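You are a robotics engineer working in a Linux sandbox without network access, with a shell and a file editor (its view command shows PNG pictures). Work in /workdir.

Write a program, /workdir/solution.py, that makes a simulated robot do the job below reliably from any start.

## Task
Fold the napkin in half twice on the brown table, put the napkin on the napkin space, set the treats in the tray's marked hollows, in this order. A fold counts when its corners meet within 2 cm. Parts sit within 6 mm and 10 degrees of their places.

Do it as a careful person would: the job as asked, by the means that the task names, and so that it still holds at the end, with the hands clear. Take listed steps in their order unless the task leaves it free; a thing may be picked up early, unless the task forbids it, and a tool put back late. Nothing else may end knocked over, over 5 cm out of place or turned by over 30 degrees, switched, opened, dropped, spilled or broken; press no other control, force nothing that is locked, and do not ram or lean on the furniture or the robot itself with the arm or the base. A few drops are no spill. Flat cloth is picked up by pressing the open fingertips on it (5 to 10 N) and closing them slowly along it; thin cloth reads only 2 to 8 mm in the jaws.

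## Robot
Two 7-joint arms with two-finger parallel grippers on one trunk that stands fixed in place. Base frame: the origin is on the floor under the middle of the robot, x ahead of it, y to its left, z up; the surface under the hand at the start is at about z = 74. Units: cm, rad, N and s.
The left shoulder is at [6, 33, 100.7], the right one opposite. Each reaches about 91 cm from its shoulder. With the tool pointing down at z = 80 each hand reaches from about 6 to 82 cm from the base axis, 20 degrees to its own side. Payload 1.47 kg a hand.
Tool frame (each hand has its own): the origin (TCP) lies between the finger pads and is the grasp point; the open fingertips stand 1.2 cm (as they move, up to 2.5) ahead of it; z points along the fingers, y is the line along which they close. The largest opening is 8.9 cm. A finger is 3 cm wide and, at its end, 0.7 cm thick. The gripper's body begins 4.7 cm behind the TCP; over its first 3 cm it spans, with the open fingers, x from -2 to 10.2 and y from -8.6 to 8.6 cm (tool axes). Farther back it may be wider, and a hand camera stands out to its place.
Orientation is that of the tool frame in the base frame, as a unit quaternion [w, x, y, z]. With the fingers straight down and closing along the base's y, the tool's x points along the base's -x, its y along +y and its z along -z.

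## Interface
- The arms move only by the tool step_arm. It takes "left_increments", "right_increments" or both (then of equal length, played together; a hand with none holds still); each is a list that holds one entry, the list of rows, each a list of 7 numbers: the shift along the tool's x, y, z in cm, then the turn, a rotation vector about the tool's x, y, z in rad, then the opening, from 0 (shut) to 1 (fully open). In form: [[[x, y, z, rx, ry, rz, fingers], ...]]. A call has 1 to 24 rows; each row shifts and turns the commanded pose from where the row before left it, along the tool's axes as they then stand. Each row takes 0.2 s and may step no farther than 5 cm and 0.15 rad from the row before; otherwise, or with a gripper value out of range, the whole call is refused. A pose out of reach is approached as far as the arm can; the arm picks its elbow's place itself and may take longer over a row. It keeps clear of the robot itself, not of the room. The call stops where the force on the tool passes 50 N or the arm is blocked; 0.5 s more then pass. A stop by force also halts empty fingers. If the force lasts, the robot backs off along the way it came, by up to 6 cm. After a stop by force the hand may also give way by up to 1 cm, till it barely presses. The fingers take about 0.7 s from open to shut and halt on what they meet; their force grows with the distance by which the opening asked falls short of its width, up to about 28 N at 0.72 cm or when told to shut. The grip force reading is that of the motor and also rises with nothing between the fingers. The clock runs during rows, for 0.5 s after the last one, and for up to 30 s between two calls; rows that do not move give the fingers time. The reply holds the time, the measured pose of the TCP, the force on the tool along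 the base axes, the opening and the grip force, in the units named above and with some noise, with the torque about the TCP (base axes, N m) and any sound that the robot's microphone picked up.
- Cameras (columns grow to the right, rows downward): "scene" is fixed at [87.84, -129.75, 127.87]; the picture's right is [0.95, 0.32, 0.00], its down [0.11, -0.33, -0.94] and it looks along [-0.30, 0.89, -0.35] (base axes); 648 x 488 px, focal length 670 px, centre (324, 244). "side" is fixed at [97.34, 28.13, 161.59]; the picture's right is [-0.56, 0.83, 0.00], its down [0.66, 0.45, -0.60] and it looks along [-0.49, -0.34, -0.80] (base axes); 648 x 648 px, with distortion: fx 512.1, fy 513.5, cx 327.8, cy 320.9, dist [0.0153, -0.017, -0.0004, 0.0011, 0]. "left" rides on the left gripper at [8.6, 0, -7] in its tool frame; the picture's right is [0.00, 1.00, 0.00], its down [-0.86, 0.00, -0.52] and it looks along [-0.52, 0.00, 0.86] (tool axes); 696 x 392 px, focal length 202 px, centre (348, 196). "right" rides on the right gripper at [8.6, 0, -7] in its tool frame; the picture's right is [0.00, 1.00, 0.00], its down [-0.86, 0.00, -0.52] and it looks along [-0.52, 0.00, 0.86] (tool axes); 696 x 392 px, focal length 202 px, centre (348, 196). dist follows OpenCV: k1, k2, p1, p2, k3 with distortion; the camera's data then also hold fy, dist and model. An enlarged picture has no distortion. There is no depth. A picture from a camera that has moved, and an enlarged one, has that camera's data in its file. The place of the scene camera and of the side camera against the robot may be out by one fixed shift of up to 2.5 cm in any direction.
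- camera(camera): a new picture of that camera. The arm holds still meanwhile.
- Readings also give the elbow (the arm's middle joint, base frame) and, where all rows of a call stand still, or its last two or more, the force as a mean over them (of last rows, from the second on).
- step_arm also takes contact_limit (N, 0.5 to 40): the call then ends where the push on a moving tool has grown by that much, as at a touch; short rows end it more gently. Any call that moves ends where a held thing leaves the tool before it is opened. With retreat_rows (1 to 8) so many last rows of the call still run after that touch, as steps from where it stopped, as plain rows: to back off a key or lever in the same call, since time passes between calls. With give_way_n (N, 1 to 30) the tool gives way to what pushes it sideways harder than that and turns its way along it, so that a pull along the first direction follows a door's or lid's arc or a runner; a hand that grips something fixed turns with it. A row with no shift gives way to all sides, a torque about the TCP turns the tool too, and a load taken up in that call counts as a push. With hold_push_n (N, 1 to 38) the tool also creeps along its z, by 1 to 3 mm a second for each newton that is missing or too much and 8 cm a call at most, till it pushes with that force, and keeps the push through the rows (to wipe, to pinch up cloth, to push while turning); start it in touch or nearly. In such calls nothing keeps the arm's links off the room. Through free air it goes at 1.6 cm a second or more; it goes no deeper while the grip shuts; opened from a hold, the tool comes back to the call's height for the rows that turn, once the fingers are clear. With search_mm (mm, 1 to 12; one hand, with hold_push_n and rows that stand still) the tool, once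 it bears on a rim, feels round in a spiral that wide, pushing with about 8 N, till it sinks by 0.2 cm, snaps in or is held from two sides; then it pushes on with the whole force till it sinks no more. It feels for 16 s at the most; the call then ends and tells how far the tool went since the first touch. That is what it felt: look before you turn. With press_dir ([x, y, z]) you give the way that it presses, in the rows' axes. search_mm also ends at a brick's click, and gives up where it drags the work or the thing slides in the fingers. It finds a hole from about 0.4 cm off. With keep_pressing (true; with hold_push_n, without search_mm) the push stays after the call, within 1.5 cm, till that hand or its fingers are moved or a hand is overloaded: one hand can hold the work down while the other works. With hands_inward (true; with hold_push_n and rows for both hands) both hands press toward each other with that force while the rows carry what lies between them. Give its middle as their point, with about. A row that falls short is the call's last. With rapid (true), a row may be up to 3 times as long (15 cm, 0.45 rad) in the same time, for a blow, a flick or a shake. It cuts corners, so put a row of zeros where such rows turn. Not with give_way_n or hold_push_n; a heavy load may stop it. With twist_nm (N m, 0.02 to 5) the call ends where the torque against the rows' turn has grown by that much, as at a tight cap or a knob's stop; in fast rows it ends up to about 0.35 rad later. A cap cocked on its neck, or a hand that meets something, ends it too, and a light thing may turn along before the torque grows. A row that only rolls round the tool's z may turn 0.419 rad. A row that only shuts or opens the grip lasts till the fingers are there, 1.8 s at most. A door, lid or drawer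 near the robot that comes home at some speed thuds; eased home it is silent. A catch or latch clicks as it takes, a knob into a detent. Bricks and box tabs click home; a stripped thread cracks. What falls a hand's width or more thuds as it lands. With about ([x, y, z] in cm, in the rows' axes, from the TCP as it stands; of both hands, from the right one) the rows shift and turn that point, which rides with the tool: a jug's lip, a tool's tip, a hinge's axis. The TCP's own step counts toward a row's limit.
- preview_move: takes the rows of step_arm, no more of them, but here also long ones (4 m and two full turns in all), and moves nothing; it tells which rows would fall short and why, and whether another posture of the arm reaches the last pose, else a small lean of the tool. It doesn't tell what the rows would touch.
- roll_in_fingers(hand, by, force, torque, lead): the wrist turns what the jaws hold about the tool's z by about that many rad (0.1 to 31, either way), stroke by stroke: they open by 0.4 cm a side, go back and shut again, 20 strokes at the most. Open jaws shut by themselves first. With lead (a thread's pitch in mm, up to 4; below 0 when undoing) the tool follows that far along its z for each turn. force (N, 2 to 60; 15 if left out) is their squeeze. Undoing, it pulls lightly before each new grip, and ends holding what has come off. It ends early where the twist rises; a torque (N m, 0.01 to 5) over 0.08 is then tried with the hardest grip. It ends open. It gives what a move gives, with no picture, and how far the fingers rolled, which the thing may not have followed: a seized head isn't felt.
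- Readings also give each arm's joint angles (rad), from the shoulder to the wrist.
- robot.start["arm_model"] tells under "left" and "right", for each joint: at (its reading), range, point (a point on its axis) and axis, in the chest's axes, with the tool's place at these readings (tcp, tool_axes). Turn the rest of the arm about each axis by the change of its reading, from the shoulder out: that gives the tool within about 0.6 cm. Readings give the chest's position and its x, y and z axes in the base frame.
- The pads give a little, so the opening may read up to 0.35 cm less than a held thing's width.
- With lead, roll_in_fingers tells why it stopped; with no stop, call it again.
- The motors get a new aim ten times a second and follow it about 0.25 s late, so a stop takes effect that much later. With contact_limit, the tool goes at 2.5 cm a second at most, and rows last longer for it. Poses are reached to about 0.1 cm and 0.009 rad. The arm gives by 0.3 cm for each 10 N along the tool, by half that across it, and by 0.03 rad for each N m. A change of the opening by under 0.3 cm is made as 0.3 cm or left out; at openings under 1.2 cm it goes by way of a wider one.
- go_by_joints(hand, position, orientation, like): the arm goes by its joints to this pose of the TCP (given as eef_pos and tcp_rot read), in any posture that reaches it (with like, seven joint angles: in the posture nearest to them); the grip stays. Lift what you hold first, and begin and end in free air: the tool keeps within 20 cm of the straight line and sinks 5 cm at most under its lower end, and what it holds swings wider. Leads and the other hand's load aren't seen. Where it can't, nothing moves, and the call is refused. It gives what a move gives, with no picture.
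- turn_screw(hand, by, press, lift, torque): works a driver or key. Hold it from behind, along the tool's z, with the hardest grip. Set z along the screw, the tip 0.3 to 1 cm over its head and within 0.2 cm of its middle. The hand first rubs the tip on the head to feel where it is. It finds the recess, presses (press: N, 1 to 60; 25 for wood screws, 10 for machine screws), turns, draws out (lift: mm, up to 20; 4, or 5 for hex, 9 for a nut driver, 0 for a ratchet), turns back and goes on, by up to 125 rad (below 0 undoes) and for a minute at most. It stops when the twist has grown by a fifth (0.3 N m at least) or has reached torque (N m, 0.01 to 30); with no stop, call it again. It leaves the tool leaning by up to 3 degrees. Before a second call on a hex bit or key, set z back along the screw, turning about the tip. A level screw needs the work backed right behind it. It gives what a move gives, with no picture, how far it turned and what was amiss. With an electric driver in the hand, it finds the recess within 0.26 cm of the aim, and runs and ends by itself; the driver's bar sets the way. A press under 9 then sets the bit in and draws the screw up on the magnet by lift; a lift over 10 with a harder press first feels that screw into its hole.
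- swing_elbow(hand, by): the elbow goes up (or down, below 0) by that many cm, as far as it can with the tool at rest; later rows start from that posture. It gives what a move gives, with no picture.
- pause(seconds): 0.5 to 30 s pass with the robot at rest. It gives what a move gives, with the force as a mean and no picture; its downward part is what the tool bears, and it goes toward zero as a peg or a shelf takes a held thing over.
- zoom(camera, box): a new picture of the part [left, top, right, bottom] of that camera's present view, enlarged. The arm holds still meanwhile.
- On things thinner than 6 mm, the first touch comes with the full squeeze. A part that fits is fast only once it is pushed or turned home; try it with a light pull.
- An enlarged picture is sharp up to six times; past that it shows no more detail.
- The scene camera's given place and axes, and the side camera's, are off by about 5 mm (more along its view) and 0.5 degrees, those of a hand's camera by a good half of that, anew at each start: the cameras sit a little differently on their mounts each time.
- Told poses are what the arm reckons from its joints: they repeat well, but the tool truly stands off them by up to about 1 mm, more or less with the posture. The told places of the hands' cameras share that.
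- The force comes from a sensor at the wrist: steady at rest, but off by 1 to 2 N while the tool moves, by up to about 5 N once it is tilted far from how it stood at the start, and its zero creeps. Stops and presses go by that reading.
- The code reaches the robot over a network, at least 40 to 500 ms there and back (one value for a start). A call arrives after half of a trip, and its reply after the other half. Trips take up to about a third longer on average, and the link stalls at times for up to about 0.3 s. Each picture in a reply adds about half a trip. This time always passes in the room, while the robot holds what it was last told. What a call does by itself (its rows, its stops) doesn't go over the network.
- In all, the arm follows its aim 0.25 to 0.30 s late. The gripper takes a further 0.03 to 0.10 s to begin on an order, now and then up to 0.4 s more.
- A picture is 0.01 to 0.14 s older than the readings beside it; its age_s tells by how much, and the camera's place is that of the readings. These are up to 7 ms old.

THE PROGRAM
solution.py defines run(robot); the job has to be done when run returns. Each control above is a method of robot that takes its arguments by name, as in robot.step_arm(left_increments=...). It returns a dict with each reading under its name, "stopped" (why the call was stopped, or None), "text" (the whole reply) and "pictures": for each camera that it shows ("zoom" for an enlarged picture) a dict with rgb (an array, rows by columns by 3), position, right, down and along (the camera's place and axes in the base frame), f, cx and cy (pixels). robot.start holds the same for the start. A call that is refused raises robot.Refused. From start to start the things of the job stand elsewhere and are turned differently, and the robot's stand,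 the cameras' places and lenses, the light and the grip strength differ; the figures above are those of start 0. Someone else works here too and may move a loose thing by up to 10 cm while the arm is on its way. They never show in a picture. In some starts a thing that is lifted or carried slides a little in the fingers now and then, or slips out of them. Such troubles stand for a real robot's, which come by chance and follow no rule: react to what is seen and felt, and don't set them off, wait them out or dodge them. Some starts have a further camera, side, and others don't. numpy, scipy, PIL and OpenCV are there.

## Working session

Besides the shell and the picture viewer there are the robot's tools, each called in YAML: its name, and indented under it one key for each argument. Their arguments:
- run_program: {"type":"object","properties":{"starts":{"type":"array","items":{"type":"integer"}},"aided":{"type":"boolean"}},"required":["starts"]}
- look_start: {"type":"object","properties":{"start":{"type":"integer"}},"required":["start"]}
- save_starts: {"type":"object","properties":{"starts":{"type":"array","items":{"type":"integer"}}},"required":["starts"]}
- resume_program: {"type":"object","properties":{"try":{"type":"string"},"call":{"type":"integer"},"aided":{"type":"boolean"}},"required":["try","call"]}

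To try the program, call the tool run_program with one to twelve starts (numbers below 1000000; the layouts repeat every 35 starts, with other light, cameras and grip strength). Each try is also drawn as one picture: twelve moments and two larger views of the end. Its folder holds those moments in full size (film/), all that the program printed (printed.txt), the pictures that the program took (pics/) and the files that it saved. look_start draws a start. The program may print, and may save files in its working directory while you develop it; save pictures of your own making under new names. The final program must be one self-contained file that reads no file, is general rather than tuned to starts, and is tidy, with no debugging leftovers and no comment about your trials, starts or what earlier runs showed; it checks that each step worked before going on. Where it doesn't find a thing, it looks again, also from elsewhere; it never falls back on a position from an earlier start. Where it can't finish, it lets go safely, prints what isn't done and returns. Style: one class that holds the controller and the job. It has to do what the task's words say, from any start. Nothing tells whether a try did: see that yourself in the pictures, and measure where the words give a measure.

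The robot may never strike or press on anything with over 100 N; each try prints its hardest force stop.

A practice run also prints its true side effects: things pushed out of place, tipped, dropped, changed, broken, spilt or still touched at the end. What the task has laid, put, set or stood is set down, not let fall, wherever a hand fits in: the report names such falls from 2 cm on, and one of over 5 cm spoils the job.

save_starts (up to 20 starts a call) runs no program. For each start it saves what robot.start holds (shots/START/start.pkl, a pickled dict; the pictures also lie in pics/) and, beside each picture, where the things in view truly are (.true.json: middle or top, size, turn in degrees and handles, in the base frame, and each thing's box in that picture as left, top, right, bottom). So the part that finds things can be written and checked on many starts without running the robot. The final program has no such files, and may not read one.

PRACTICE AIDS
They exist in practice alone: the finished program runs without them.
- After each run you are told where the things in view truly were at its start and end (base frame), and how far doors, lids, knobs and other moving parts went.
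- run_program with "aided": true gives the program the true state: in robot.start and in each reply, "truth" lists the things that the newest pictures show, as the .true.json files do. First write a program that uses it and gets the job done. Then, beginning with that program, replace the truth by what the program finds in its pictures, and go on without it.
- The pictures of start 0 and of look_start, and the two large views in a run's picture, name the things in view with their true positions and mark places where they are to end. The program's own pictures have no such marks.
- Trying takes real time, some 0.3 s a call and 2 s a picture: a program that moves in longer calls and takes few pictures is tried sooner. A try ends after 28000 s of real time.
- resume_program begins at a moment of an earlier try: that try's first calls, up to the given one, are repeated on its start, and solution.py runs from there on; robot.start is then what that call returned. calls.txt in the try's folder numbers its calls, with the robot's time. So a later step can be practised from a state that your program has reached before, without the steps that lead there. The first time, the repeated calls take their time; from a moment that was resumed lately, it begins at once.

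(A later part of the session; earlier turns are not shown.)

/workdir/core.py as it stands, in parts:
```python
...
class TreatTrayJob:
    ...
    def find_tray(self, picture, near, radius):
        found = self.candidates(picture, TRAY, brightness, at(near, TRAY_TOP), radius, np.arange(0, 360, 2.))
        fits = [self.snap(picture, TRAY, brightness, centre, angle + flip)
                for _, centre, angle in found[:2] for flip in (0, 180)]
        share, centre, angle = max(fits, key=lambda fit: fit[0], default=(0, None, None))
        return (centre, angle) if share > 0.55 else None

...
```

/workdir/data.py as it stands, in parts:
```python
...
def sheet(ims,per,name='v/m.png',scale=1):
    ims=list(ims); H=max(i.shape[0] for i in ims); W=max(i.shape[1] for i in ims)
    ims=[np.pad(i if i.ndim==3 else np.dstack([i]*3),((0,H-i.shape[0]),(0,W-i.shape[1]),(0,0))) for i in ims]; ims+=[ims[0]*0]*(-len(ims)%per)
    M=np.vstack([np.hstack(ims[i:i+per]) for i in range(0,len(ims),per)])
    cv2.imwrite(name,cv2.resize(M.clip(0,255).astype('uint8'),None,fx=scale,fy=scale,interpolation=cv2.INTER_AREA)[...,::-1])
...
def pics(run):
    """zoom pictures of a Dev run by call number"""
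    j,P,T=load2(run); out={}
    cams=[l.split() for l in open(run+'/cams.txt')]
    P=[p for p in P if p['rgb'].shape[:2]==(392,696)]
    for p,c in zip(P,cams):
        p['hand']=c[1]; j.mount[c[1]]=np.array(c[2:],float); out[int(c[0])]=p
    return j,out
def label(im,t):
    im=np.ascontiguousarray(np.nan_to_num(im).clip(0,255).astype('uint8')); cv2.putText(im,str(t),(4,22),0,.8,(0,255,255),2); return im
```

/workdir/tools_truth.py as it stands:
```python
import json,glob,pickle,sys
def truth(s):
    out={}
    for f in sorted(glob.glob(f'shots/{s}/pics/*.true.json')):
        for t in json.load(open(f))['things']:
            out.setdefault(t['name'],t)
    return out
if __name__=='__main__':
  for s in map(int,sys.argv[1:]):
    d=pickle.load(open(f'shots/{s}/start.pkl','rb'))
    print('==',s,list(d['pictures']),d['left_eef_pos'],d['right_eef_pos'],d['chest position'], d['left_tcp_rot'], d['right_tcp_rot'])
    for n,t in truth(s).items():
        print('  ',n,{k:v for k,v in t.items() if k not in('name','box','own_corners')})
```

```bash
cd /workdir && cat src/f_survey.py src/h_treats.py exp/devbase.py exp/treats.py data.py
```

```text
    # ---------------------------------------------------------- looking round

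    def survey(self):
        """Find the napkin, the tray and the treats, and calibrate both hand cameras on the napkin."""
        self.park('right')
        for x, y in (52, 22), (45, 40), (62, 5), (45, -5):
            left_view = self.look('left', np.array([x, y, TABLE]), 30, 56)
            napkin = self.find_spread_napkin(left_view, (x, y), 28)
            if napkin:
                break
        else:
            raise Failed('I cannot find the napkin')
        for hand in HANDS:
            if hand == 'right':
                self.park('left')
            for attempt in range(3):
                middle, angle = napkin
                sideways = heading(self.outward(hand, middle) + 90)
                views = []
                for shift, distance, swing in (-7, 42, -90), (0, 30, 0), (7, 42, 90), (-8, 48, 20):
                    self.travel(hand, *self.viewpoint(hand, middle + shift * sideways, distance + 2 * attempt, swing))
                    views.append(self.shoot(hand, middle, 19))
                if self.calibrate(hand, views, middle, angle):
                    break
                napkin = self.find_spread_napkin(self.look(hand, middle, 30, 50), middle, 15) or napkin
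        for x, y in (52, -25), (45, -45), (45, -5), (65, -25):
            right_view = self.look('right', np.array([x, y, TABLE]), 30, 56)
            self.tray = self.find_tray(right_view, (x, y), 32)
            if self.tray:
                break
        else:
            raise Failed('I cannot find the tray')
        self.note_treats(right_view, (x + 10, y), napkin)
        self.note_treats(self.look('right', np.array([70, -8, TABLE]), 30, 52), (66, -8), napkin)
        return napkin

    def update_tray(self):
        for distance, swing in (46, 0), (54, 40), (54, -40):
            tray = self.find_tray(self.look('right', self.tray[0], 26, distance, swing), self.tray[0], 16)
            if tray:
                self.take_tray(tray)
                return
        raise Failed('I cannot find the tray any more')

    def take_tray(self, tray):
        self.tray = tray
        for name in self.seated:
            self.treats[name] = self.hollow(name, TRAY_FLOOR + TREATS[name].level), tray[1] + 90

    def hollow(self, name, z):
        return at(placed(TREATS[name].hollow, *self.tray), z)

    def obstacles(self, but=None):
        return np.concatenate([np.zeros((0, 3))] + [surface(name, *place) for name, place in self.treats.items()
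                                                    if name != but])

    # ---------------------------------------------------------------- treats

    def locate(self, name):
        """Look at a treat from straight above, hunting for it if it is not where it was last seen."""
        spots = [None, (70, -25), (62, -48), (66, 0), (45, -25), (45, 10)]
        for spot in spots:
            if spot is not None:
                self.treats.pop(name, None)
                self.certainty.pop(name, None)
                view = self.look('right', at(spot, TABLE), 30, 52)
                self.note_treats(view, spot)
                astray = [one for one in self.find_treat(view, name, spot, 30, TRAY_TOP) if self.on_tray(one[1])]
                if name not in self.treats and astray:
                    self.treats[name] = astray[0][1:]
            for _ in range(3):
                if name not in self.treats:
                    break
                near = self.treats[name][0]
                floor = self.floor_under(name, near)
                view = self.look('right', at(near, floor + TREATS[name].level), 14, 28)
                found = self.measure_treat(view, name, near, 13, floor)
                if not found:
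                    break
                self.treats[name], self.certainty[name] = found, 1
                if apart(found[0], near) < 2.5 and floor == self.floor_under(name, found[0]):
                    return found
        raise Failed('I cannot find it')

    def floor_under(self, name, point):
        if not self.on_tray(point):
            return TABLE
        in_space = (point - self.tray[0]) @ heading(self.tray[1]) < 1.3
        return TRAY_FLOOR + 0.5 if in_space or apart(point, self.hollow(name, 0)) < 1 else TRAY_TOP

    @staticmethod
    def holding_pose(name, centre, floor, side, lean, roll=0.):
        """Pose of the hand round a treat that stands on a floor, with the camera on the given side."""
        treat = TREATS[name]
        axes = turn(heading(side), roll) @ leaning(side + 180, lean) @ pointing_down(side)
        lowest = np.abs(axes[2]) @ [1.3, treat.width / 2 + 0.5, tip_ahead(treat.width)]
        contact = at(centre, floor + min(treat.level, treat.grip + 1.5))
        return contact + axes[:, 2] * (floor + treat.grip + lowest - contact[2]) / axes[2, 2], axes

    def best_hold(self, name, centre, floor, axis, leans, rolls=(0,)):
        """The (merit, side, lean, roll) that is within reach and keeps the hand farthest from the other treats."""
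        out, obstacles = self.outward('right', centre), self.obstacles(name)
        swings = [wrap(axis + k - out) for k in (0, 180)] if name == 'carrot' else range(-120, 121, 10)
        options = []
        for swing, lean, roll in itertools.product(swings, leans, rolls):
            position, axes = self.holding_pose(name, centre, floor, out + swing, lean, roll)
            if abs(swing) < 160 and all(self.can_reach('right', position + z * UP, axes) for z in (0, 8)):
                room = clearance(position, axes, TREATS[name].width + 2, obstacles)
                merit = min(room, 2.5) - abs(swing) / 200 - abs(lean - 14) / 30 - abs(roll) / 20
                options.append((merit, out + swing, lean, roll))
        return max(options, default=(-9, None, None, None))

    def plan_pick(self, name):
        centre, angle = self.treats[name]
        rolls = (0, -8, 8, -16, 16, -24, 24) if name == 'carrot' else (0,)
        return self.best_hold(name, centre, self.floor_under(name, centre), angle, (8, 14, 20, 26, 32), rolls)

    def holds(self, name):
        return abs(self.width('right') - TREATS[name].width) < 0.7

    def pick(self, name):
        """Take a treat; gives the hand's (side, lean), or None if it has to be tried afresh."""
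        treat = TREATS[name]
        centre, angle = self.locate(name)
        floor = self.floor_under(name, centre)
        _, side, lean, roll = self.plan_pick(name)
        if side is None:
            raise Failed('it is out of reach')
        position, axes = self.holding_pose(name, centre, floor, side, lean, roll)
        wide = treat.width + 2.2
        if not self.travel('right', position + (treat.height - treat.grip + 3) * UP, axes, wide):
            return None
        again = self.measure_treat(self.shoot('right', centre, 7), name, centre, 2, floor)
        if not again or apart(again[0], centre) > 0.7:
            return None
        arrived = self.follow([{'right': (position + z * UP, axes, None)} for z in (2.5, 1.2, 0.4, 0)],
                              step=1.5)
        if arrived:
            self.follow([{'right': (position, axes, w)} for w in treat.width + np.array([1.2, 0.6, 0, -0.5, -1.3, -1.3])])
        if arrived and self.holds(name):
            return side, lean
        self.let_go(wide)
        return None

    def let_go(self, opening):
        position, axes = self.pose('right')
        widths = np.linspace(self.width('right'), opening, 4)[1:]
        self.follow([{'right': (position, axes, w)} for w in (*widths, opening)])
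        self.follow([{'right': (position + z * UP, axes, None)} for z in (1, 3, 11)], step=3)

    def carry(self, name, target, side):
        """Carry the held treat low over whatever is in the way, to above the target pose."""
        start, axes = self.pose('right')
        path = np.linspace(start, target[0], 12)
        others = self.obstacles(name)
        gaps = np.linalg.norm(others[:, None, :2] - path[None, :, :2], axis=2).min(1)
        in_way = (gaps < (8.5 if name == 'carrot' else 6.5)) | ((gaps < 12) & (others[:, 2] > TABLE + 7))
        height = max(TRAY_TOP + 2, others[in_way, 2].max(initial=0) + 1.5) + target[0][2] - TRAY_FLOOR
        swings = [wrap(bearing(a[:, 0]) - self.outward('right', p)) for p, a in ((start, axes), target)]
        lean = np.degrees(np.arcsin(target[1][2, 0]))
        route = [(start + 0.7 * UP, axes), (at(start, height), axes)]
        for share, point in zip(np.linspace(0, 1, 12)[2::3], path[2::3]):
            side = self.outward('right', point) + np.interp(share, (0, 1), swings)
            route.append((at(point, height), leaning(side + 180, lean) @ pointing_down(side)))
        return self.follow([{'right': (*pose, None)} for pose in route], step=2.5)

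    def seat(self, name, side, lean):
        """Carry the held treat to its hollow and set it down; True if it went in."""
        treat = TREATS[name]
        floor = TRAY_TOP if name == 'carrot' else TRAY_FLOOR
        for _ in range(3):
            hollow = self.hollow(name, 0)
            _, side, _, _ = self.best_hold(name, hollow, floor, self.tray[1] + 90, (lean,))
            position, axes = self.holding_pose(name, hollow, floor, side, lean)
            self.carry(name, (position, axes), side)
            if not self.holds(name):
                return False
            view = self.shoot('right', at(hollow, TRAY_TOP), 16)
            share, *tray = self.snap(view, TRAY, brightness, *self.tray)
            self.note('tray', share, tray[0] - self.tray[0], tray[1] - self.tray[1])
            if share > 0.2:
                self.take_tray(tuple(tray))
                break
        position, axes = self.holding_pose(name, self.hollow(name, 0), floor, side, lean)
        self.follow([{'right': (at(position, self.pose('right')[0][2]), axes, None)},
                     {'right': (position + 2.2 * UP, axes, None)}], step=2)
        self.move('right', position - 0.3 * UP, axes, step=0.13, contact_limit=4)
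        high = self.pose('right')[0][2] - position[2]
        self.note('down', name, high, self.now['stopped'], self.now['right_ft_force'], self.width('right'))
        if high > 0.4 and name != 'carrot':
            still = [[[0, 0, 0, 0, 0, 0, self.opening['right'] / FULL_OPENING]] * 3]
            self.call('step_arm', right_increments=still, hold_push_n=6, search_mm=7, press_dir=(-axes[2]).tolist())
            self.note('search', self.pose('right')[0] - position, self.now['text'][:300])
        self.let_go(treat.width + 1.8)
        return True

    def is_seated(self, name):
        centre = self.hollow(name, TRAY_FLOOR + TREATS[name].level)
        view = self.look('right', centre, 14, 28)
        share, *tray = self.snap(view, TRAY, brightness, *self.tray)
        if share > 0.3:
            self.take_tray(tuple(tray))
        found = self.measure_treat(view, name, centre, 3, TRAY_FLOOR)
        self.note('seated', name, share, found and (found[0] - self.hollow(name, 0), wrap(found[1] - self.tray[1] - 90, 180)))
        if found:
            self.treats[name] = found
        return bool(found) and apart(found[0], self.hollow(name, 0)) < 0.45

    def set_treats(self):
        for spot in (70, -35), (68, -8):
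            self.certainty = dict.fromkeys(self.certainty, 0.7)
            self.note_treats(self.look('right', at(spot, TABLE), 30, 52), spot)
        self.update_tray()
        tries = dict.fromkeys(TREATS, 0)
        while waiting := [name for name in TREATS if name not in self.seated and tries[name] < 5]:
            name = max(waiting, key=lambda n: min(self.plan_pick(n)[0], 0.8) if n in self.treats else 0)
            tries[name] += 1
            try:
                hold = self.pick(name)
                self.note('picked', name, hold, self.width('right'))
                if hold and self.seat(name, *hold) and self.is_seated(name):
                    self.seated.add(name)
            except Failed as trouble:
                print(f'The {name}: {trouble}.')
                tries[name] += 2

    def note(self, *a):
        pass


import pickle,time,traceback,os,re
np.set_printoptions(precision=2,suppress=True,linewidth=200,legacy='1.25')
def fmt(x):
    if isinstance(x,(float,np.floating)): return '%.2f'%x
    if isinstance(x,(tuple,list)): return '('+' '.join(map(fmt,x))+')'
    return str(x).replace('\n',' | ')
TN=dict(milk='small milk bottle',pie='mince pie',orange='small orange',apple='small apple',carrot='carrot',tray='wooden treat tray',napkin='napkin')
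class Dev(TreatTrayJob):
    def __init__(s,robot):
        super().__init__(robot); s.T={}; s.t0=time.time(); s.sheet=[]; s.start_no=int(re.search(r'start(\d+)',os.getcwd()).group(1)); s.eat(robot.start); s.n=0
    def eat(s,r):
        for t in r.get('truth') or []:
            k={v:k for k,v in TN.items()}.get(t['name'])
            if k: s.T[k]=t
    def note(s,*a):
        with open('log.txt','a') as f: print('%d|%.0f'%(s.n,s.now['time_s']),*map(fmt,a),file=f)
    def call(s,c,**k):
        s.n+=1
        try: r=super().call(c,**k)
        except s.robot.Refused as e: s.note('REFUSED',c,str(e)[:200]); raise
        s.eat(r)
        if r.get('stopped') and 'contact_limit' not in k: s.note('STOPPED',c,r['stopped'],r['text'][:200])
        if c=='zoom' and k['camera'] in HANDS:
            with open('cams.txt','a') as f: print(s.n,k['camera'],*s.mount[k['camera']],file=f)
        return r
    def follow(s,w,*a,**k):
        ok=super().follow(w,*a,**k)
        if not ok and not s.now['stopped']: s.note('SHORT',{h:(s.pose(h)[0]-w[-1][h][0]).round(1) for h in w[-1]},s.now['text'][:200])
        return ok
    def snapshot(s,tag,c,rad=24,cam='scene'):
        P=s.robot.start['pictures'][cam]; H,W=P['rgb'].shape[:2]
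        v=np.array(c,float)-P['position']; z=v@P['along']; u=P['cx']+P['f']*(v@P['right'])/z; w=P['cy']+P['f']*(v@P['down'])/z
        a=P['f']*rad/z; b=a*.75
        r=s.call('zoom',camera=cam,box=[int(np.clip(u-a,0,W-20)),int(np.clip(w-b,0,H-20)),int(np.clip(u+a,20,W)),int(np.clip(w+b,20,H))])
        im=cv2.resize(r['pictures']['zoom']['rgb'][...,::-1],(400,300),interpolation=cv2.INTER_AREA)
        cv2.putText(im,tag,(4,16),0,.55,(255,255,0),2); s.sheet.append(im)
        ims=s.sheet+[im*0]*(-len(s.sheet)%4)
        cv2.imwrite('sheet.png',np.vstack([np.hstack(ims[i:i+4]) for i in range(0,len(ims),4)]))
    def report_treats(s):
        out=[]
        if 'tray' not in s.T: return ''
        for n in TREATS:
            t=s.T[n]; h=placed(TREATS[n].hollow,np.array(s.T['tray']['centre']),s.tray[1])
            out.append('%s %.2f z%.1f t%s'%(n[:3],apart(t['centre'],h),t['centre'][2],t['tilt']))
        return ' '.join(out)
def guarded(f):
    def run(robot):
        j=Dev(robot)
        try: f(j)
        except Exception as e:
            j.note(traceback.format_exc()); print('EXC',repr(e)[:100])
    return run

class Dev(Dev):
    def carry(s,name,*a):
        def rel():
            s.call('zoom',camera='right',box=[198,150,498,320]); p,R=s.pose('right'); return (np.array(s.T[name]['centre'])-p)@R,s.T[name]['tilt'],s.width('right')
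        r0=rel(); ok=super().carry(name,*a); s.note('carry',name,ok,r0,rel()); return ok
@guarded
def run(j):
    n=j.survey(); j.note('survey',j.mount,j.tray,j.treats,j.certainty)
    j.set_treats(); j.update_tray(); print(j.report_treats(),'real %.0f'%(time.time()-j.t0))
import pickle,cv2,numpy as np,importlib,sys
sys.path.insert(0,'/workdir')
import core
def load(run):
    out,T,start=pickle.load(open(run+'/data.pkl','rb'))
    for p in out.values(): p['rgb']=cv2.imdecode(p['rgb'],1)
    class R: pass
    R.start=start
    return core.TreatTrayJob(R),out,T
def sheet(ims,per,name='v/m.png',scale=1):
    ims=list(ims); H=max(i.shape[0] for i in ims); W=max(i.shape[1] for i in ims)
    ims=[np.pad(i if i.ndim==3 else np.dstack([i]*3),((0,H-i.shape[0]),(0,W-i.shape[1]),(0,0))) for i in ims]; ims+=[ims[0]*0]*(-len(ims)%per)
    M=np.vstack([np.hstack(ims[i:i+per]) for i in range(0,len(ims),per)])
    cv2.imwrite(name,cv2.resize(M.clip(0,255).astype('uint8'),None,fx=scale,fy=scale,interpolation=cv2.INTER_AREA)[...,::-1])
import glob,json,re
from tools_truth import truth
def load2(run):
    s=int(run.split('start')[1]); calls={}
    for l in open(run+'/calls.txt'):
        m=re.match(r'\s*(\d+)',l)
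        if m: calls[int(m[1])]=l
    pics=[]
    for f in sorted(glob.glob(run+'/pics/*_zoom.json')):
        d=json.load(open(f)); p={k:(np.array(v) if isinstance(v,list) else v) for k,v in d.items()}
        p['rgb']=cv2.imread(f[:-4]+'png')[...,::-1].copy(); p['n']=int(f.split('/')[-1][:3]); pics.append(p)
    class R: pass
    R.start=pickle.load(open('shots/0/start.pkl','rb'))
    return core.TreatTrayJob(R),pics,truth(s%35) if s%35<20 else None
def each():
    for s,(r,m) in sorted(pickle.load(open('mounts.pkl','rb')).items()):
        j,P,T=load2(r); j.mount=m
        for p,h in zip(P,'left right left left left right right right right right right right right right'.split()): p['hand']=h
        yield s,j,P,T
def pics(run):
    """zoom pictures of a Dev run by call number"""
    j,P,T=load2(run); out={}
    cams=[l.split() for l in open(run+'/cams.txt')]
    P=[p for p in P if p['rgb'].shape[:2]==(392,696)]
    for p,c in zip(P,cams):
        p['hand']=c[1]; j.mount[c[1]]=np.array(c[2:],float); out[int(c[0])]=p
    return j,out
def label(im,t):
    im=np.ascontiguousarray(np.nan_to_num(im).clip(0,255).astype('uint8')); cv2.putText(im,str(t),(4,22),0,.8,(0,255,255),2); return im
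```

```bash
cd /workdir && cat dev.py && diff <(head -c 100000 dev.py) runs/014_start9/solution.py | tail -120; ls runs | tr '\n' ' '
```

```text
import time, pickle, json
def log(*a):
    with open('log.txt','a') as f: print(*a,file=f)
import numpy as np, cv2
from scipy.spatial.transform import Rotation as Rot
DOWN=np.diag([-1.,1,-1])
def rot(yaw=0,pitch=0):
    return Rot.from_euler('z',yaw,degrees=True).as_matrix()@DOWN@Rot.from_euler('y',pitch,degrees=True).as_matrix()
class Dev:
    def __init__(s,robot):
        s.r=robot; s.last=robot.start; s.n=0
        s.grip={h:min(1,s.last[h+'_grip_width']/8.89) for h in('left','right')}
    def pose(s,h):
        q=s.last[h+'_tcp_rot']
        return np.array(s.last[h+'_eef_pos'],float),Rot.from_quat([*q[1:],q[0]]).as_matrix()
    def call(s,name,**k):
        t=time.time(); r=getattr(s.r,name)(**k)
        if 'left_eef_pos' in r: s.last=r
        s.dt=time.time()-t
        if r.get('stopped'): log('STOPPED',name,r['stopped'],r['text'][:300].replace('\n',' | '))
        return r
    def show(s,tag,hands=('left','right')):
        r=s.last
        log(tag,'t=%.1f'%r['time_s'],'dt=%.1f'%s.dt,r['stopped'],list(r.get('pictures',{})),*[f"\n   {h} {r[h+'_eef_pos']} F{r[h+'_ft_force']} w{r[h+'_grip_width']} gf{r[h+'_finger_force']} q{np.round(r[h+'_joint angles'],2).tolist()}" for h in hands])
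    def nap(s):
        for t in (s.last.get('truth') or {}).get('things',[]) if isinstance(s.last.get('truth'),dict) else (s.last.get('truth') or []):
            if t['name']=='napkin': return t
    def path(s,paths,step=4.,turn=.13,**k):
        # paths: hand -> list of (p,R,g); equal lengths
        rows={h:[] for h in paths}; cur={h:(*s.pose(h),s.grip[h]) for h in paths}
        for i in range(len(next(iter(paths.values())))):
            n=1
            for h in paths:
                p,R,g=paths[h][i]; p0,R0,g0=cur[h]
                n=max(n,int(np.ceil(np.linalg.norm(p-p0)/step)),int(np.ceil(Rot.from_matrix(R0.T@R).magnitude()/turn)))
            for h in paths:
                p,R,g=paths[h][i]; p0,R0,g0=cur[h]; g=g0 if g is None else g
                rv=Rot.from_matrix(R0.T@R).as_rotvec()/n; Rc=R0
                for j in range(n):
                    rows[h].append([*map(float,Rc.T@(np.array(p)-p0)/n),*map(float,rv),float(g)]); Rc=Rc@Rot.from_rotvec(rv).as_matrix()
                cur[h]=(np.array(p,float),R,g); s.grip[h]=g
        N=len(next(iter(rows.values())))
        for a in range(0,N,24):
            r=s.call('step_arm',**{h+'_increments':[rows[h][a:a+24]] for h in rows},**k)
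            if r['stopped']: break
        for h in paths:
            err=np.linalg.norm(s.pose(h)[0]-cur[h][0]); ang=Rot.from_matrix(s.pose(h)[1].T@cur[h][1]).magnitude()
            if err>.6 or ang>.05: log('SHORT',h,round(err,1),round(ang,2),N,r['text'][:260].replace('\n',' | '))
        return r
    def go(s,h,p,R=None,g=None,**k):
        return s.path({h:[(np.array(p,float),s.pose(h)[1] if R is None else R,g)]},**k)
    def save(s,name,pic):
        pickle.dump(pic,open(name+'.pkl','wb'))
    def start_no(s):
        import os,re
        return int(re.search(r'start(\d+)',os.getcwd()).group(1))
    def arms(s):
        from kin import Arm
        m=s.r.start.get('arm_model') or pickle.load(open('/workdir/shots/9/start.pkl','rb'))['arm_model']
        return {h:Arm(m[h],np.array(s.r.start['chest position'])) for h in('left','right')}
    def joints(s,h,p,R):
        q,e=s.arms()[h].ik(np.array(p,float),R,[0,0,0,2,0,1,0],rest=np.array([0,0,0,2,0,1,0.]))
        x=Rot.from_matrix(R).as_quat()
        return s.call('go_by_joints',hand=h,position=[float(v) for v in p],orientation=[float(v) for v in (x[3],*x[:3])],like=q.tolist())
    def snap(s,tag,c,rad=24,cam='scene'):
        P=s.cams[cam]; H,W=P['rgb'].shape[:2]
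        v=np.array(c,float)-P['position']; z=v@P['along']; u=P['cx']+P['f']*(v@P['right'])/z; w=P['cy']+P['f']*(v@P['down'])/z
        a=P['f']*rad/z; b=a*.75
        r=s.r.zoom(camera=cam,box=[int(max(0,u-a)),int(max(0,w-b)),int(min(W,u+a)),int(min(H,w+b))])
        im=cv2.resize(r['pictures']['zoom']['rgb'][...,::-1],(400,300),interpolation=cv2.INTER_AREA)
        cv2.putText(im,tag,(4,16),0,.55,(255,255,0),2); s.sheet.append(im)
        ims=s.sheet+[im*0]*(-len(s.sheet)%4)
        cv2.imwrite('sheet.png',np.vstack([np.hstack(ims[i:i+4]) for i in range(0,len(ims),4)]))
        n=[t for t in r.get('truth',[]) if t['name']=='napkin']
        if n:
            c=np.array(n[0]['own_corners']); s.oc=c; s.ctr=n[0]['centre']
            log(tag,'t=%.1f'%s.last['time_s'],'real %.0f'%(time.time()-s.t0),c.tolist(),'top',n[0]['top_z'],'open',n[0]['lies_open'],'ctr',n[0]['centre'])
    def setup(s):
        s.cams=pickle.load(open(s.r.start['pictures'],'rb')) if 0 else s.r.start['pictures']; s.sheet=[]; s.t0=time.time()
        if 'scene' not in s.cams: s.cams={'scene':s.r.camera(camera='scene')['pictures']['scene']}
    def pinch(s,hands,push=7,n=8):
        k={h+'_increments':[[[0,0,0,0,0,0,s.grip[h]]]*3+[[0,0,0,0,0,0,float(g)] for g in np.linspace(s.grip[h],0,n+1)[1:]]+[[0]*7]*2] for h in hands}
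        s.call('step_arm',hold_push_n=push,**k)
        for h in hands: s.grip[h]=0
        s.show('pinch',hands)

    def pinch2(s,spec,push=7,n=8,stay=1.):
        # spec: hand -> (G, dvec, w, R): inner finger at G, stays there
        s.path({h:[(np.r_[(G-dv*w/2)[:2],82],R,w/8.89),(np.r_[(G-dv*w/2)[:2],77.1],R,None)] for h,(G,dv,w,R) in spec.items()})
        k={}
        for h,(G,dv,w,R) in spec.items():
            sh=R.T@dv*w/2/n*stay
            k[h+'_increments']=[[[0,0,0,0,0,0,s.grip[h]]]*4+[[*map(float,sh),0,0,0,float(g)] for g in np.linspace(s.grip[h],0,n+1)[1:]]+[[0]*7]*2]
            s.grip[h]=0
        s.call('step_arm',hold_push_n=push,**k); s.show('pinch',list(spec))
        return [s.last[h+'_grip_width'] for h in spec]
def facing(dv,xdir):
    y=np.array(dv,float); z=np.array([0,0,-1.]); x=np.cross(y,z)
    if x@xdir<0: x,y=-x,-y
    return np.stack([x,y,z],1)
def unit(v):
    v=np.array(v,float); v[2]=0; return v/np.linalg.norm(v)
UP=np.array([0,0,1.])
def arc(p0,p1,R,H,tilt,n=14,zend=.5,z0=74.05):
    e=unit(p1-p0); ax=np.cross(UP,e); out=[]
    for t in np.linspace(0,np.pi,n+1)[1:]:
        f=.25*(1-np.cos(t))+.5*t/np.pi
        p=p0+(p1-p0)*f; p[2]=z0+zend*f+H*np.sin(t)
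        Ri=Rot.from_rotvec(ax*np.radians(tilt)*min(1,1.3*f)).as_matrix()@R
        out.append((p-2.5*Ri[:,2],Ri,None))
    return out
def handsnap(s,tag,h,box=(228,130,468,310)):
    r=s.r.zoom(camera=h,box=list(box))
    im=cv2.resize(r['pictures']['zoom']['rgb'][...,::-1],(400,300),interpolation=cv2.INTER_AREA)
    cv2.putText(im,tag,(4,16),0,.55,(255,255,0),2); s.sheet.append(im)
    ims=s.sheet+[im*0]*(-len(s.sheet)%4)
    cv2.imwrite('sheet.png',np.vstack([np.hstack(ims[i:i+4]) for i in range(0,len(ims),4)]))
Dev.handsnap=handsnap
def lay(tip0,end,e,R,Lh,tilt=0,extra=2.,zend=74.7,n=8):
    # tip0: present tip; end: final tip xy; e: laying direction
    ax=np.cross(UP,e); a=np.r_[end[:2],74]-e*(Lh+extra+2)
    pts=[(np.r_[tip0[:2],74+Lh+3],0),(a+UP*(Lh+2.5),0),(a+e*2+UP*(Lh-.3),0)]
    for f in np.linspace(0,1,n+1)[1:]:
        pts.append((a+e*(2+(Lh+extra)*(1-(1-f)**1.4))+UP*((Lh-.3)*(1-f)+(zend-74)*f),f))
    out=[]
    for p,f in pts:
        Ri=Rot.from_rotvec(ax*np.radians(tilt)*f).as_matrix()@R
        out.append((p-2.5*Ri[:,2],Ri,None))
    return out
def gaps(c,pairs): return [np.round(c[a]-c[b],1).tolist() for a,b in pairs]
def dirv(a): return np.array([np.cos(np.radians(a)),np.sin(np.radians(a)),0])
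def pair(M,phi,half,tau,inward=False,pitch=0,e=None):
    # tip poses of both hands on a crease with middle M, direction phi (right->left)
    u=dirv(phi); n=np.cross(UP,u); out={}
    for h,s in(('left',1),('right',-1)):
        R=facing(n,u*(s if not(inward and h=='right') else -s))
        R=Rot.from_rotvec(n*np.radians(tau)*s).as_matrix()@R
        p=np.array(M,float)+u*s*half
        out[h]=(p-2.5*R[:,2]+UP*1.5*np.sin(np.radians(tau)),R,None)
    return out
def laypts(end,e,Lh,extra=2.,zend=74.7,n=8):
    a=np.r_[end[:2],74]-e*(Lh+extra+2)
    pts=[a+UP*(Lh+2.5),a+e*2+UP*(Lh-.3)]
    for f in np.linspace(0,1,n+1)[1:]:
        pts.append(a+e*(2+(Lh+extra)*(1-(1-f)**1.4))+UP*((Lh-.3)*(1-f)+(zend-74)*f))
    return pts
def both(s,L,g=None,**k):
    return s.path({h:[(x[h][0],x[h][1],g if x[h][2] is None else x[h][2]) for x in L] for h in L[0]},**k)
def press(s,hands,w,push=7,n=8,to=0,pre=4):
    k={h+'_increments':[[[0,0,0,0,0,0,s.grip[h]]]*pre+[[0,0,0,0,0,0,float(g)] for g in np.linspace(s.grip[h],to/8.89,n+1)[1:]]+[[0,0,0,0,0,0,to/8.89]]*2] for h in hands}
    for h in hands: s.grip[h]=to/8.89
    s.call('step_arm',hold_push_n=push,**k); s.show('pinch',hands)
    return [s.last[h+'_grip_width'] for h in hands]
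Dev.both=both; Dev.press=press
def withg(x,g): return {h:(v[0],v[1],g) for h,v in x.items()}
def at(M,z): return np.r_[np.array(M)[:2],z]
def spread(c): return round(max(np.linalg.norm(a-b) for a in c for b in c),1)
def ext(w): return np.interp(w,[0,3,4.5,6,7,8,8.9],[2.5,2.47,2.36,2.15,1.9,1.6,1.2])
def variant(V):
    import os,fcntl
    with open('/workdir/counter.txt','r+') as f:
        fcntl.flock(f,fcntl.LOCK_EX); n=int(f.read() or 0); f.seek(0); f.write(str(n+1)); f.truncate()
    return V[n%len(V)]
def tilted(p,e,tilt,xdir,w=0,roll=0):
    # tool leaning toward +e by tilt; p = inner face edge of the outer finger's tip
    R=facing(e,xdir); R=Rot.from_rotvec(np.cross(UP,e)*np.radians(tilt)).as_matrix()@R
    y=R[:,1]*np.sign(R[:,1]@e)
    return (np.array(p,float)-y*w/2-R[:,2]*ext(w),R,w/8.89)

def pairt(M,phi,half,tau,inward,e,tilt,g=None):
    u=dirv(phi); n=np.cross(UP,u); out={}; T=Rot.from_rotvec(np.cross(UP,e)*np.radians(tilt)).as_matrix()
    for h,s in(('left',1),('right',-1)):
        R=facing(n,u*(s if not(inward and h=='right') else -s))
        R=T@Rot.from_rotvec(n*np.radians(tau)*s).as_matrix()@R
        out[h]=(np.array(M,float)+u*s*half-2.5*R[:,2]+UP*1.5*np.sin(np.radians(tau)),R,g)
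    return out
def release(F,p,e,tilt):
    if tilt<1: return [F(p,0,g) for g in(.15,.3,.45,.45)]+[F(p+e*2+UP*1.5,0,None),F(p+e*3+UP*12,0,None)]
    b=e*np.sin(np.radians(tilt))+UP*np.cos(np.radians(tilt))
    return [F(p,tilt,g) for g in(.16,.2,.2)]+[F(p+b*k+e*k*.25,tilt,None) for k in(1.5,3,4.5)]+[F(p+b*4.5+e+UP*9,0,None)]
def scoop2(p,phi,half,tau,e,tilt,w):
    # p: inner face edge of the lower fingertips
    out={}
    for h,(q,R,g) in pairt(p,phi,half,tau,False,e,tilt).items():
        y=R[:,1]*np.sign(R[:,1]@e); out[h]=(q+R[:,2]*(2.5-ext(w))-y*w/2,R,w/8.89)
    return out
<     for p,f in pts:
<         Ri=Rot.from_rotvec(ax*np.radians(tilt)*f).as_matrix()@R
<         out.append((p-2.5*Ri[:,2],Ri,None))
<     return out
< def gaps(c,pairs): return [np.round(c[a]-c[b],1).tolist() for a,b in pairs]
< def dirv(a): return np.array([np.cos(np.radians(a)),np.sin(np.radians(a)),0])
< def pair(M,phi,half,tau,inward=False,pitch=0,e=None):
<     # tip poses of both hands on a crease with middle M, direction phi (right->left)
<     u=dirv(phi); n=np.cross(UP,u); out={}
<     for h,s in(('left',1),('right',-1)):
<         R=facing(n,u*(s if not(inward and h=='right') else -s))
<         R=Rot.from_rotvec(n*np.radians(tau)*s).as_matrix()@R
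<         p=np.array(M,float)+u*s*half
<         out[h]=(p-2.5*R[:,2]+UP*1.5*np.sin(np.radians(tau)),R,None)
<     return out
< def laypts(end,e,Lh,extra=2.,zend=74.7,n=8):
<     a=np.r_[end[:2],74]-e*(Lh+extra+2)
<     pts=[a+UP*(Lh+2.5),a+e*2+UP*(Lh-.3)]
<     for f in np.linspace(0,1,n+1)[1:]:
<         pts.append(a+e*(2+(Lh+extra)*(1-(1-f)**1.4))+UP*((Lh-.3)*(1-f)+(zend-74)*f))
<     return pts
< def both(s,L,g=None,**k):
<     return s.path({h:[(x[h][0],x[h][1],g if x[h][2] is None else x[h][2]) for x in L] for h in L[0]},**k)
< def press(s,hands,w,push=7,n=8,to=0,pre=4):
<     k={h+'_increments':[[[0,0,0,0,0,0,s.grip[h]]]*pre+[[0,0,0,0,0,0,float(g)] for g in np.linspace(s.grip[h],to/8.89,n+1)[1:]]+[[0,0,0,0,0,0,to/8.89]]*2] for h in hands}
<     for h in hands: s.grip[h]=to/8.89
<     s.call('step_arm',hold_push_n=push,**k); s.show('pinch',hands)
<     return [s.last[h+'_grip_width'] for h in hands]
< Dev.both=both; Dev.press=press
< def withg(x,g): return {h:(v[0],v[1],g) for h,v in x.items()}
< def at(M,z): return np.r_[np.array(M)[:2],z]
< def spread(c): return round(max(np.linalg.norm(a-b) for a in c for b in c),1)
< def ext(w): return np.interp(w,[0,3,4.5,6,7,8,8.9],[2.5,2.47,2.36,2.15,1.9,1.6,1.2])
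< def variant(V):
<     import os,fcntl
<     with open('/workdir/counter.txt','r+') as f:
<         fcntl.flock(f,fcntl.LOCK_EX); n=int(f.read() or 0); f.seek(0); f.write(str(n+1)); f.truncate()
<     return V[n%len(V)]
< def tilted(p,e,tilt,xdir,w=0,roll=0):
<     # tool leaning toward +e by tilt; p = inner face edge of the outer finger's tip
<     R=facing(e,xdir); R=Rot.from_rotvec(np.cross(UP,e)*np.radians(tilt)).as_matrix()@R
<     y=R[:,1]*np.sign(R[:,1]@e)
<     return (np.array(p,float)-y*w/2-R[:,2]*ext(w),R,w/8.89)
< 
< def pairt(M,phi,half,tau,inward,e,tilt,g=None):
<     u=dirv(phi); n=np.cross(UP,u); out={}; T=Rot.from_rotvec(np.cross(UP,e)*np.radians(tilt)).as_matrix()
<     for h,s in(('left',1),('right',-1)):
<         R=facing(n,u*(s if not(inward and h=='right') else -s))
<         R=T@Rot.from_rotvec(n*np.radians(tau)*s).as_matrix()@R
<         out[h]=(np.array(M,float)+u*s*half-2.5*R[:,2]+UP*1.5*np.sin(np.radians(tau)),R,g)
<     return out
< def release(F,p,e,tilt):
<     if tilt<1: return [F(p,0,g) for g in(.15,.3,.45,.45)]+[F(p+e*2+UP*1.5,0,None),F(p+e*3+UP*12,0,None)]
<     b=e*np.sin(np.radians(tilt))+UP*np.cos(np.radians(tilt))
<     return [F(p,tilt,g) for g in(.16,.2,.2)]+[F(p+b*k+e*k*.25,tilt,None) for k in(1.5,3,4.5)]+[F(p+b*4.5+e+UP*9,0,None)]
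< def scoop2(p,phi,half,tau,e,tilt,w):
<     # p: inner face edge of the lower fingertips
<     out={}
<     for h,(q,R,g) in pairt(p,phi,half,tau,False,e,tilt).items():
<         y=R[:,1]*np.sign(R[:,1]@e); out[h]=(q+R[:,2]*(2.5-ext(w))-y*w/2,R,w/8.89)
<     return out
---
> import sys; sys.path.insert(0,'/workdir')
> from dev import *
> # iron, extra, w2, half, tau, final mode
> V=[(0,8,7,6.2,8,'in'),(1,8,7,6.2,8,'flip'),(0,4,7,6.2,8,'tilt'),(1,4,7,6.2,8,'in'),(0,8,6.3,6.2,8,'flip'),(0,8,7,6.5,5,'tilt')]
> H=('left','right')
> def run(robot):
>     d=Dev(robot); d.setup(); v=V[(d.start_no()-9)//35]; iron,ex,w2,half,tau,mode=v; w=4.5
>     c=np.array(d.nap()['own_corners']); M=c.mean(0); C=M+[0,0,5]
>     u=c[0]+c[3]-c[1]-c[2]; phi=np.degrees(np.arctan2(u[1],u[0]))
>     P=pair(at(M,92),phi,14,0,True)
>     for h in H: d.joints(h,*P[h][:2])
>     d.both([pair(at(M,z),phi,14,0,True) for z in(79,74.6)],w/8.89)
>     ws=d.press(H,w); Lh=16-w/2; p1=20; e=dirv(p1+90); pts=laypts(M+e*5.5+[3,-2,0],e,Lh)
>     L=[pair(at(M,pts[0][2]),phi,14,0,True)]+[pair(at(M+(pts[0]-M)*f,pts[0][2]),phi+(p1-phi)*f,14,0,True) for f in np.linspace(0,1,9)[1:]]
>     d.both(L,step=2.5); d.snap('hang',C)
>     d.both([pair(p,p1,14,0,True) for p in pts[1:]],step=2.5); d.show('laid')
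>     E=pair(pts[-1],p1,14,0,True)
>     d.both([withg(E,g) for g in(.15,.3,.45,.45)]+[pair(pts[-1]+e*2+UP*1.5,p1,14,0,True),pair(pts[-1]+e*3+UP*14,p1,14,0,True)])
>     d.snap('open',C); c=d.oc
>     u=c[0]+c[3]-c[1]-c[2]; p2=np.degrees(np.arctan2(u[1],u[0]))+90; M=c.mean(0)+dirv(p2)*7.7; log('M from release',M-pts[-1],p2)
>     if iron:
>         P=pair(M,p2,0,0); K=c.mean(0)+dirv(p2)*14.6
>         def ir(s,z): return {h:(at(K+dirv(p2-90)*(s-(0 if h=='left' else 16)),z+2.5),P[h][1],None) for h in H}
>         d.both([{h:(d.pose(h)[0],P[h][1],None) for h in H}],2/8.89,turn=.15)
>         for s in(13.33,8,2.67):
>             d.both([ir(s,78),ir(s,74.5)]); d.press(H,2,push=10,n=1,to=2,pre=1); d.both([ir(s,78)])
>         d.both([ir(2.67,88)])
>     d.snap('iron',C)
>     P=pair(at(M,88),p2,12,tau)
>     d.both([{'left':(d.pose('left')[0]+[0,8,0],d.pose('left')[1],None),'right':(d.pose('right')[0]+[0,-16,0],d.pose('right')[1],None)}])
>     d.both([P,pair(at(M,80),p2,half,tau),pair(at(M,74.8-2.5+ext(w2)),p2,half,tau)],w2/8.89,turn=.15); d.show('pre2')
>     ws+=d.press(H,w2,n=10)
>     e=dirv(p2+90); Lh=16-w2/2; pts=laypts(M+e*(13-w2/2),e,Lh,zend=75.5)
>     pts=[p-e*(ex-2) for p in pts]+[pts[-1],pts[-1]-UP*.5]
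>     d.both([pair(p,p2,half,tau) for p in [at(M,pts[0][2]),pts[0]]],step=2.5); d.snap('hang2',C)
>     d.both([pair(p,p2,half,tau) for p in pts[1:]],step=2.); d.snap('laid2',C,16)
>     E=pair(pts[-1],p2,half,tau)
>     d.both([withg(E,g) for g in(.15,.3,.45,.45)]+[pair(pts[-1]+e*2+UP*2,p2,half,tau),pair(pts[-1]+e*3+UP*12,p2,half+3,tau)])
>     d.snap('open2',pts[-1]-e*4,14); c=d.oc; s2=spread(c)
>     K=np.array(d.ctr)+e*7.7; u=dirv(p2); log('K from release',(K-pts[-1])@e,(K-pts[-1])@u)
>     d.go('left',[45,48,100],step=5); h='right'
>     def run1(L,**k): d.path({h:L},**k)
>     w=4.; t=38; I=at(K+e*1.5,74.1+.7*np.sin(np.radians(t))); G=I-e*3.5
>     d.joints(h,*tilted(I+UP*14,e,t,u,w)[:2])
>     run1([tilted(I+UP*z,e,t,u,w) for z in(6,0)]); run1([tilted(G,e,t,u,w)],step=.7); d.show('scoop'); d.snap('down',K,12)
>     run1([tilted(G,e,t,u,x) for x in list(np.linspace(w,0,9)[1:])+[0,0]])
>     ws.append(d.last['right_grip_width'])
>     F=lambda p,e=e,u=u:tilted(p,e,0,u)
>     run1([F(at(G-e*5,82)),F(at(G-e*7,92))],step=2.5); d.snap('hang3',at(G-e*7,86),14)
>     T=np.array([40.6,-24.9,74.8]); e3=dirv(0 if mode=='flip' else 180); Lh=13.8; end=T+e3*(Lh-8.8)
>     pts=[p+UP*.8 for p in laypts(end,e3,Lh,extra=1,zend=75.2)]
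>     tl=[0,0]+list(np.linspace(0,30 if mode=='tilt' else 0,len(pts)-1)[1:])
>     G=lambda p,t=tl[-1]:tilted(p,e3,t,dirv(90))
>     run1([G(at(pts[0],93),0)],step=3.5); run1([G(p,t) for p,t in zip(pts,tl)],step=2.); d.snap('laid3',T,16)
>     E=G(pts[-1])
>     run1([(E[0],E[1],g) for g in(.12,.2,.3,.3)]+[G(pts[-1]+e3*2+UP*2)[:2]+(None,),G(pts[-1]+e3*3+UP*12)[:2]+(None,)])
>     d.snap('end',T,16); d.snap('end',T,16,'side'); c=d.oc
>     print(v,ws,'fold2',s2,'end',spread(c),'real %.0f'%(time.time()-d.t0))
002_start6 003_start9 004_start114 004_start44 004_start79 004_start9 005_start114 005_start149 005_start184 005_start219 005_start254 005_start289 005_start324 005_start44 005_start79 005_start9 006_start44 006_start79 006_start9 007_start114 007_start149 007_start184 007_start44 007_start79 007_start9 008_start114 008_start149 008_start44 008_start79 008_start9 009_start114 009_start149 009_start184 009_start44 009_start79 009_start9 010_start114 010_start149 010_start184 010_start44 010_start79 010_start9 011_start9 012_start9 013_start9 014_start114 014_start149 014_start184 014_start44 014_start79 014_start9 015_start114 015_start149 015_start184 015_start44 015_start79 015_start9 016_start114 016_start149 016_start184 016_start44 016_start79 016_start9 017_start114 017_start149 017_start184 017_start44 017_start79 017_start9 018_start0 018_start1 018_start10 018_start11 018_start12 018_start2 018_start3 018_start4 018_start5 018_start6 018_start7 018_start8 019_start8 020_start0 020_start12 
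```

```bash
cd /workdir && python - <<'E'
import data,core,numpy as np
j,P=data.pics('runs/020_start12')
print(sorted(P))
j0,P0=data.pics('runs/020_start0')
print(sorted(P0))
E
cat runs/020_start12/log.txt | cut -c1-260 | head -50
```

```text
[4, 6, 8, 10, 12, 16, 18, 20, 22, 24, 26, 28, 30, 32, 34, 37, 40, 42, 43, 50, 52, 55, 58, 60, 61, 69, 71, 73, 75, 77, 79, 81, 84, 87, 90, 91, 99, 101, 103, 105, 107, 109, 111, 113, 115, 117, 119, 122, 125, 127, 128, 136, 138, 141, 144, 146, 147, 155, 157, 159, 161, 163, 165, 167, 169, 171, 173, 175, 178, 181, 183, 184, 192, 194, 196, 198, 200, 202, 204, 206, 208, 210, 212, 214, 216, 218, 220, 222, 224, 227, 230, 232, 233, 240, 242, 244, 246, 248, 250, 252, 254, 256, 258, 260, 262, 264, 266, 268, 270, 272, 274, 276, 278, 280]
[4, 6, 8, 10, 12, 16, 18, 20, 22, 24, 26, 28, 30, 32, 34, 37, 40, 42, 43, 50, 52, 55, 58, 60, 61, 68, 70, 73, 76, 78, 79, 86, 88, 90, 92, 94, 97, 100, 103, 106, 109, 110, 117, 119, 122, 125, 127, 128, 135, 137, 140, 143, 145, 146, 154, 156, 158, 160, 162, 164, 166, 168, 170, 172]
26|46 survey {'left': array([ 0.21, -0.19,  0.55,  0.  , -0.  , -0.  ]), 'right': array([-0.17, -0.12, -0.12, -0.  ,  0.  ,  0.  ])} ([44.64 -7.74 75.8 ] 270.98) {'apple': (array([ 67. , -17. ,  76.6]), 0.0), 'carrot': (array([67.33, -1.67, 75.1 ]), 114.0), 'o
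39|67 picked carrot (-63.20 14) 2.36
42|71 carry carrot True ([-0.08  0.07  1.76] 89 2.36) ([-0.09  0.03  1.85] 89 2.36)
43|71 tray 0.79 [ 0.01 -0.03  0.  ] 0.03
45|78 down carrot -0.10 stopped in row 20 (right hand): the force on the tool changed by as much as was asked; the commanded pose now lies on the row's line, as far along as the tool got (-0.10 0.00 0.20) 2.36
50|84 seated carrot 0.80 ([ 0.25  0.04 75.9 ] -0.51)
57|96 picked pie (12.46 14) 4.96
60|101 carry pie True ([-0.47  0.08  2.46] 0 4.96) ([-0.18  0.1   2.12] 7 4.92)
61|101 tray 0.20 [ 0.75 -0.17  0.  ] -3.94
63|106 down pie 0.93 stopped in row 13 (right hand): the force on the tool changed by as much as was asked; the commanded pose now lies on the row's line, as far along as the tool got (0.00 0.10 -0.50) 4.92
64|123 search [0.03 0.42 0.35] time_s: 122.9 | left_eef_pos: [42.02, 47.03, 110.7] | left_tcp_rot: [0.0, 0.985, 0.173, 0.0] | left_ft_force: [-0.7, 0.1, -0.2] | left_mean force: [-0.38, -0.04, -0.13] | left_torque: [-0.02, -0.11, 0.0] | left_grip_width: 8.88 |
69|130 seated pie 0.27 None
86|155 picked pie (-94.78 14) 4.92
90|162 carry pie True ([-0.08 -0.02  1.81] 0 4.92) ([-0.13  0.01  1.8 ] 0 4.92)
91|162 tray 0.21 [-0.11  0.02  0.  ] -0.29
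93|167 down pie 0.54 stopped in row 14 (right hand): the force on the tool changed by as much as was asked; the commanded pose now lies on the row's line, as far along as the tool got (0.20 -0.20 0.00) 4.92
94|185 search [-0.05 -0.57  0.43] time_s: 184.7 | left_eef_pos: [42.01, 47.02, 110.7] | left_tcp_rot: [0.0, 0.985, 0.173, 0.0] | left_ft_force: [0.0, -0.4, 0.0] | left_mean force: [0.01, 0.0, -0.02] | left_torque: [0.06, 0.0, 0.0] | left_grip_width: 8.88 | lef
99|192 seated pie 0.26 None
124|222 picked apple (16.35 14) 5.32
127|225 carry apple True ([-0.18  0.02  1.38] 0 5.32) ([-0.17 -0.01  1.41] 0 5.32)
128|225 tray 0.22 [-0.4  -0.02  0.  ] 0.95
130|230 down apple 1.01 stopped in row 13 (right hand): the force on the tool changed by as much as was asked; the commanded pose now lies on the row's line, as far along as the tool got (0.20 -0.20 0.50) 5.32
131|247 search [-0.09 -0.57  0.99] time_s: 246.8 | left_eef_pos: [42.03, 47.04, 110.71] | left_tcp_rot: [0.001, 0.985, 0.173, 0.0] | left_ft_force: [0.0, -0.2, 0.0] | left_mean force: [-0.19, -0.05, 0.01] | left_torque: [0.02, -0.01, 0.0] | left_grip_width: 8.
136|253 seated apple 0.25 ([-0.18 -0.65 77.4 ] 2.34)
143|262 picked apple (12.95 14) 5.32
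146|264 carry apple True ([-0.06 -0.03  1.02] 0 5.32) ([-0.02  0.02  1.03] 0 5.32)
147|264 tray 0.24 [-0.04 -0.01  0.  ] -0.02
149|269 down apple 0.63 stopped in row 14 (right hand): the force on the tool changed by as much as was asked; the commanded pose now lies on the row's line, as far along as the tool got (0.40 -0.20 0.00) 5.32
150|286 search [-0.59  0.01  0.63] time_s: 285.8 | left_eef_pos: [42.02, 47.04, 110.71] | left_tcp_rot: [0.0, 0.985, 0.173, 0.0] | left_ft_force: [-0.3, -0.2, 0.2] | left_mean force: [-0.28, 0.03, 0.24] | left_torque: [0.04, -0.05, 0.0] | left_grip_width: 8.88
155|292 seated apple 0.26 ([-2.98 -0.01 77.4 ] 2.36)
180|323 picked orange (-4.71 14) 5.24
183|327 carry orange True ([-0.1  -0.02  1.67] 0 5.24) ([-0.07 -0.02  1.67] 0 5.24)
184|327 tray 0.26 [0.09 0.03 0.  ] -1.06
186|332 down orange 1.16 stopped in row 11 (right hand): the force on the tool changed by as much as was asked; the commanded pose now lies on the row's line, as far along as the tool got (0.60 -0.20 -0.30) 5.24
187|349 search [-0.58  0.22  1.14] time_s: 348.9 | left_eef_pos: [42.0, 47.03, 110.72] | left_tcp_rot: [0.0, 0.985, 0.173, 0.0] | left_ft_force: [0.1, -0.2, -0.1] | left_mean force: [0.0, -0.26, -0.22] | left_torque: [0.04, 0.02, 0.0] | left_grip_width: 8.88 |
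192|355 seated orange 0.28 ([-2.75  0.05 77.  ] 3.41)
229|397 picked milk (22.07 26) 4.80
232|401 carry milk True ([-0.25  0.04  1.47] 0 4.80) ([-0.15 -0.04  1.49] 0 4.80)
233|401 tray 0.23 [-0.28 -0.    0.  ] 1.37
235|406 down milk 1.00 stopped in row 13 (right hand): the force on the tool changed by as much as was asked; the commanded pose now lies on the row's line, as far along as the tool got (0.40 -0.20 -1.80) 4.80
236|423 search [-0.54  0.01  0.96] time_s: 423.2 | left_eef_pos: [42.01, 47.03, 110.72] | left_tcp_rot: [0.0, 0.985, 0.173, 0.0] | left_ft_force: [-0.6, -0.1, -0.2] | left_mean force: [-0.4, -0.28, -0.38] | left_torque: [0.03, -0.1, 0.0] | left_grip_width: 8.8
240|430 seated milk 0.42 None
```

```bash
cd /workdir && python - <<'E'
import data,core,numpy as np
j,P=data.pics('runs/020_start12')
j0,P0=data.pics('runs/020_start0')
ims=[data.label(P[n]['rgb'],n) for n in (50,52,55,58,61,69)]+[data.label(P0[n]['rgb'],n) for n in (76,79,86)]
data.sheet(ims,3,scale=.75)
for n in (32,43,50,52,55,61,69,99,192):
    print(n,j.find_tray(P[n],(44,-8),14))
E
```

```text
32 (array([44.56466666, -7.72700798, 75.8       ]), np.float64(270.9485426139756))
43 (array([44.57205034, -7.75246548, 75.8       ]), np.float64(270.9674383798256))
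50 (array([44.58879217, -7.71594873, 75.8       ]), np.float64(270.9582250607335))
52 None
55 None
61 (array([42.1906723 , -7.68845683, 75.8       ]), np.float64(266.94413024984533))
69 (array([42.18449554, -7.73672864, 75.8       ]), np.float64(266.998856530213))
99 (array([42.21520527, -7.73161581, 75.8       ]), np.float64(266.97941591868727))
192 None
```

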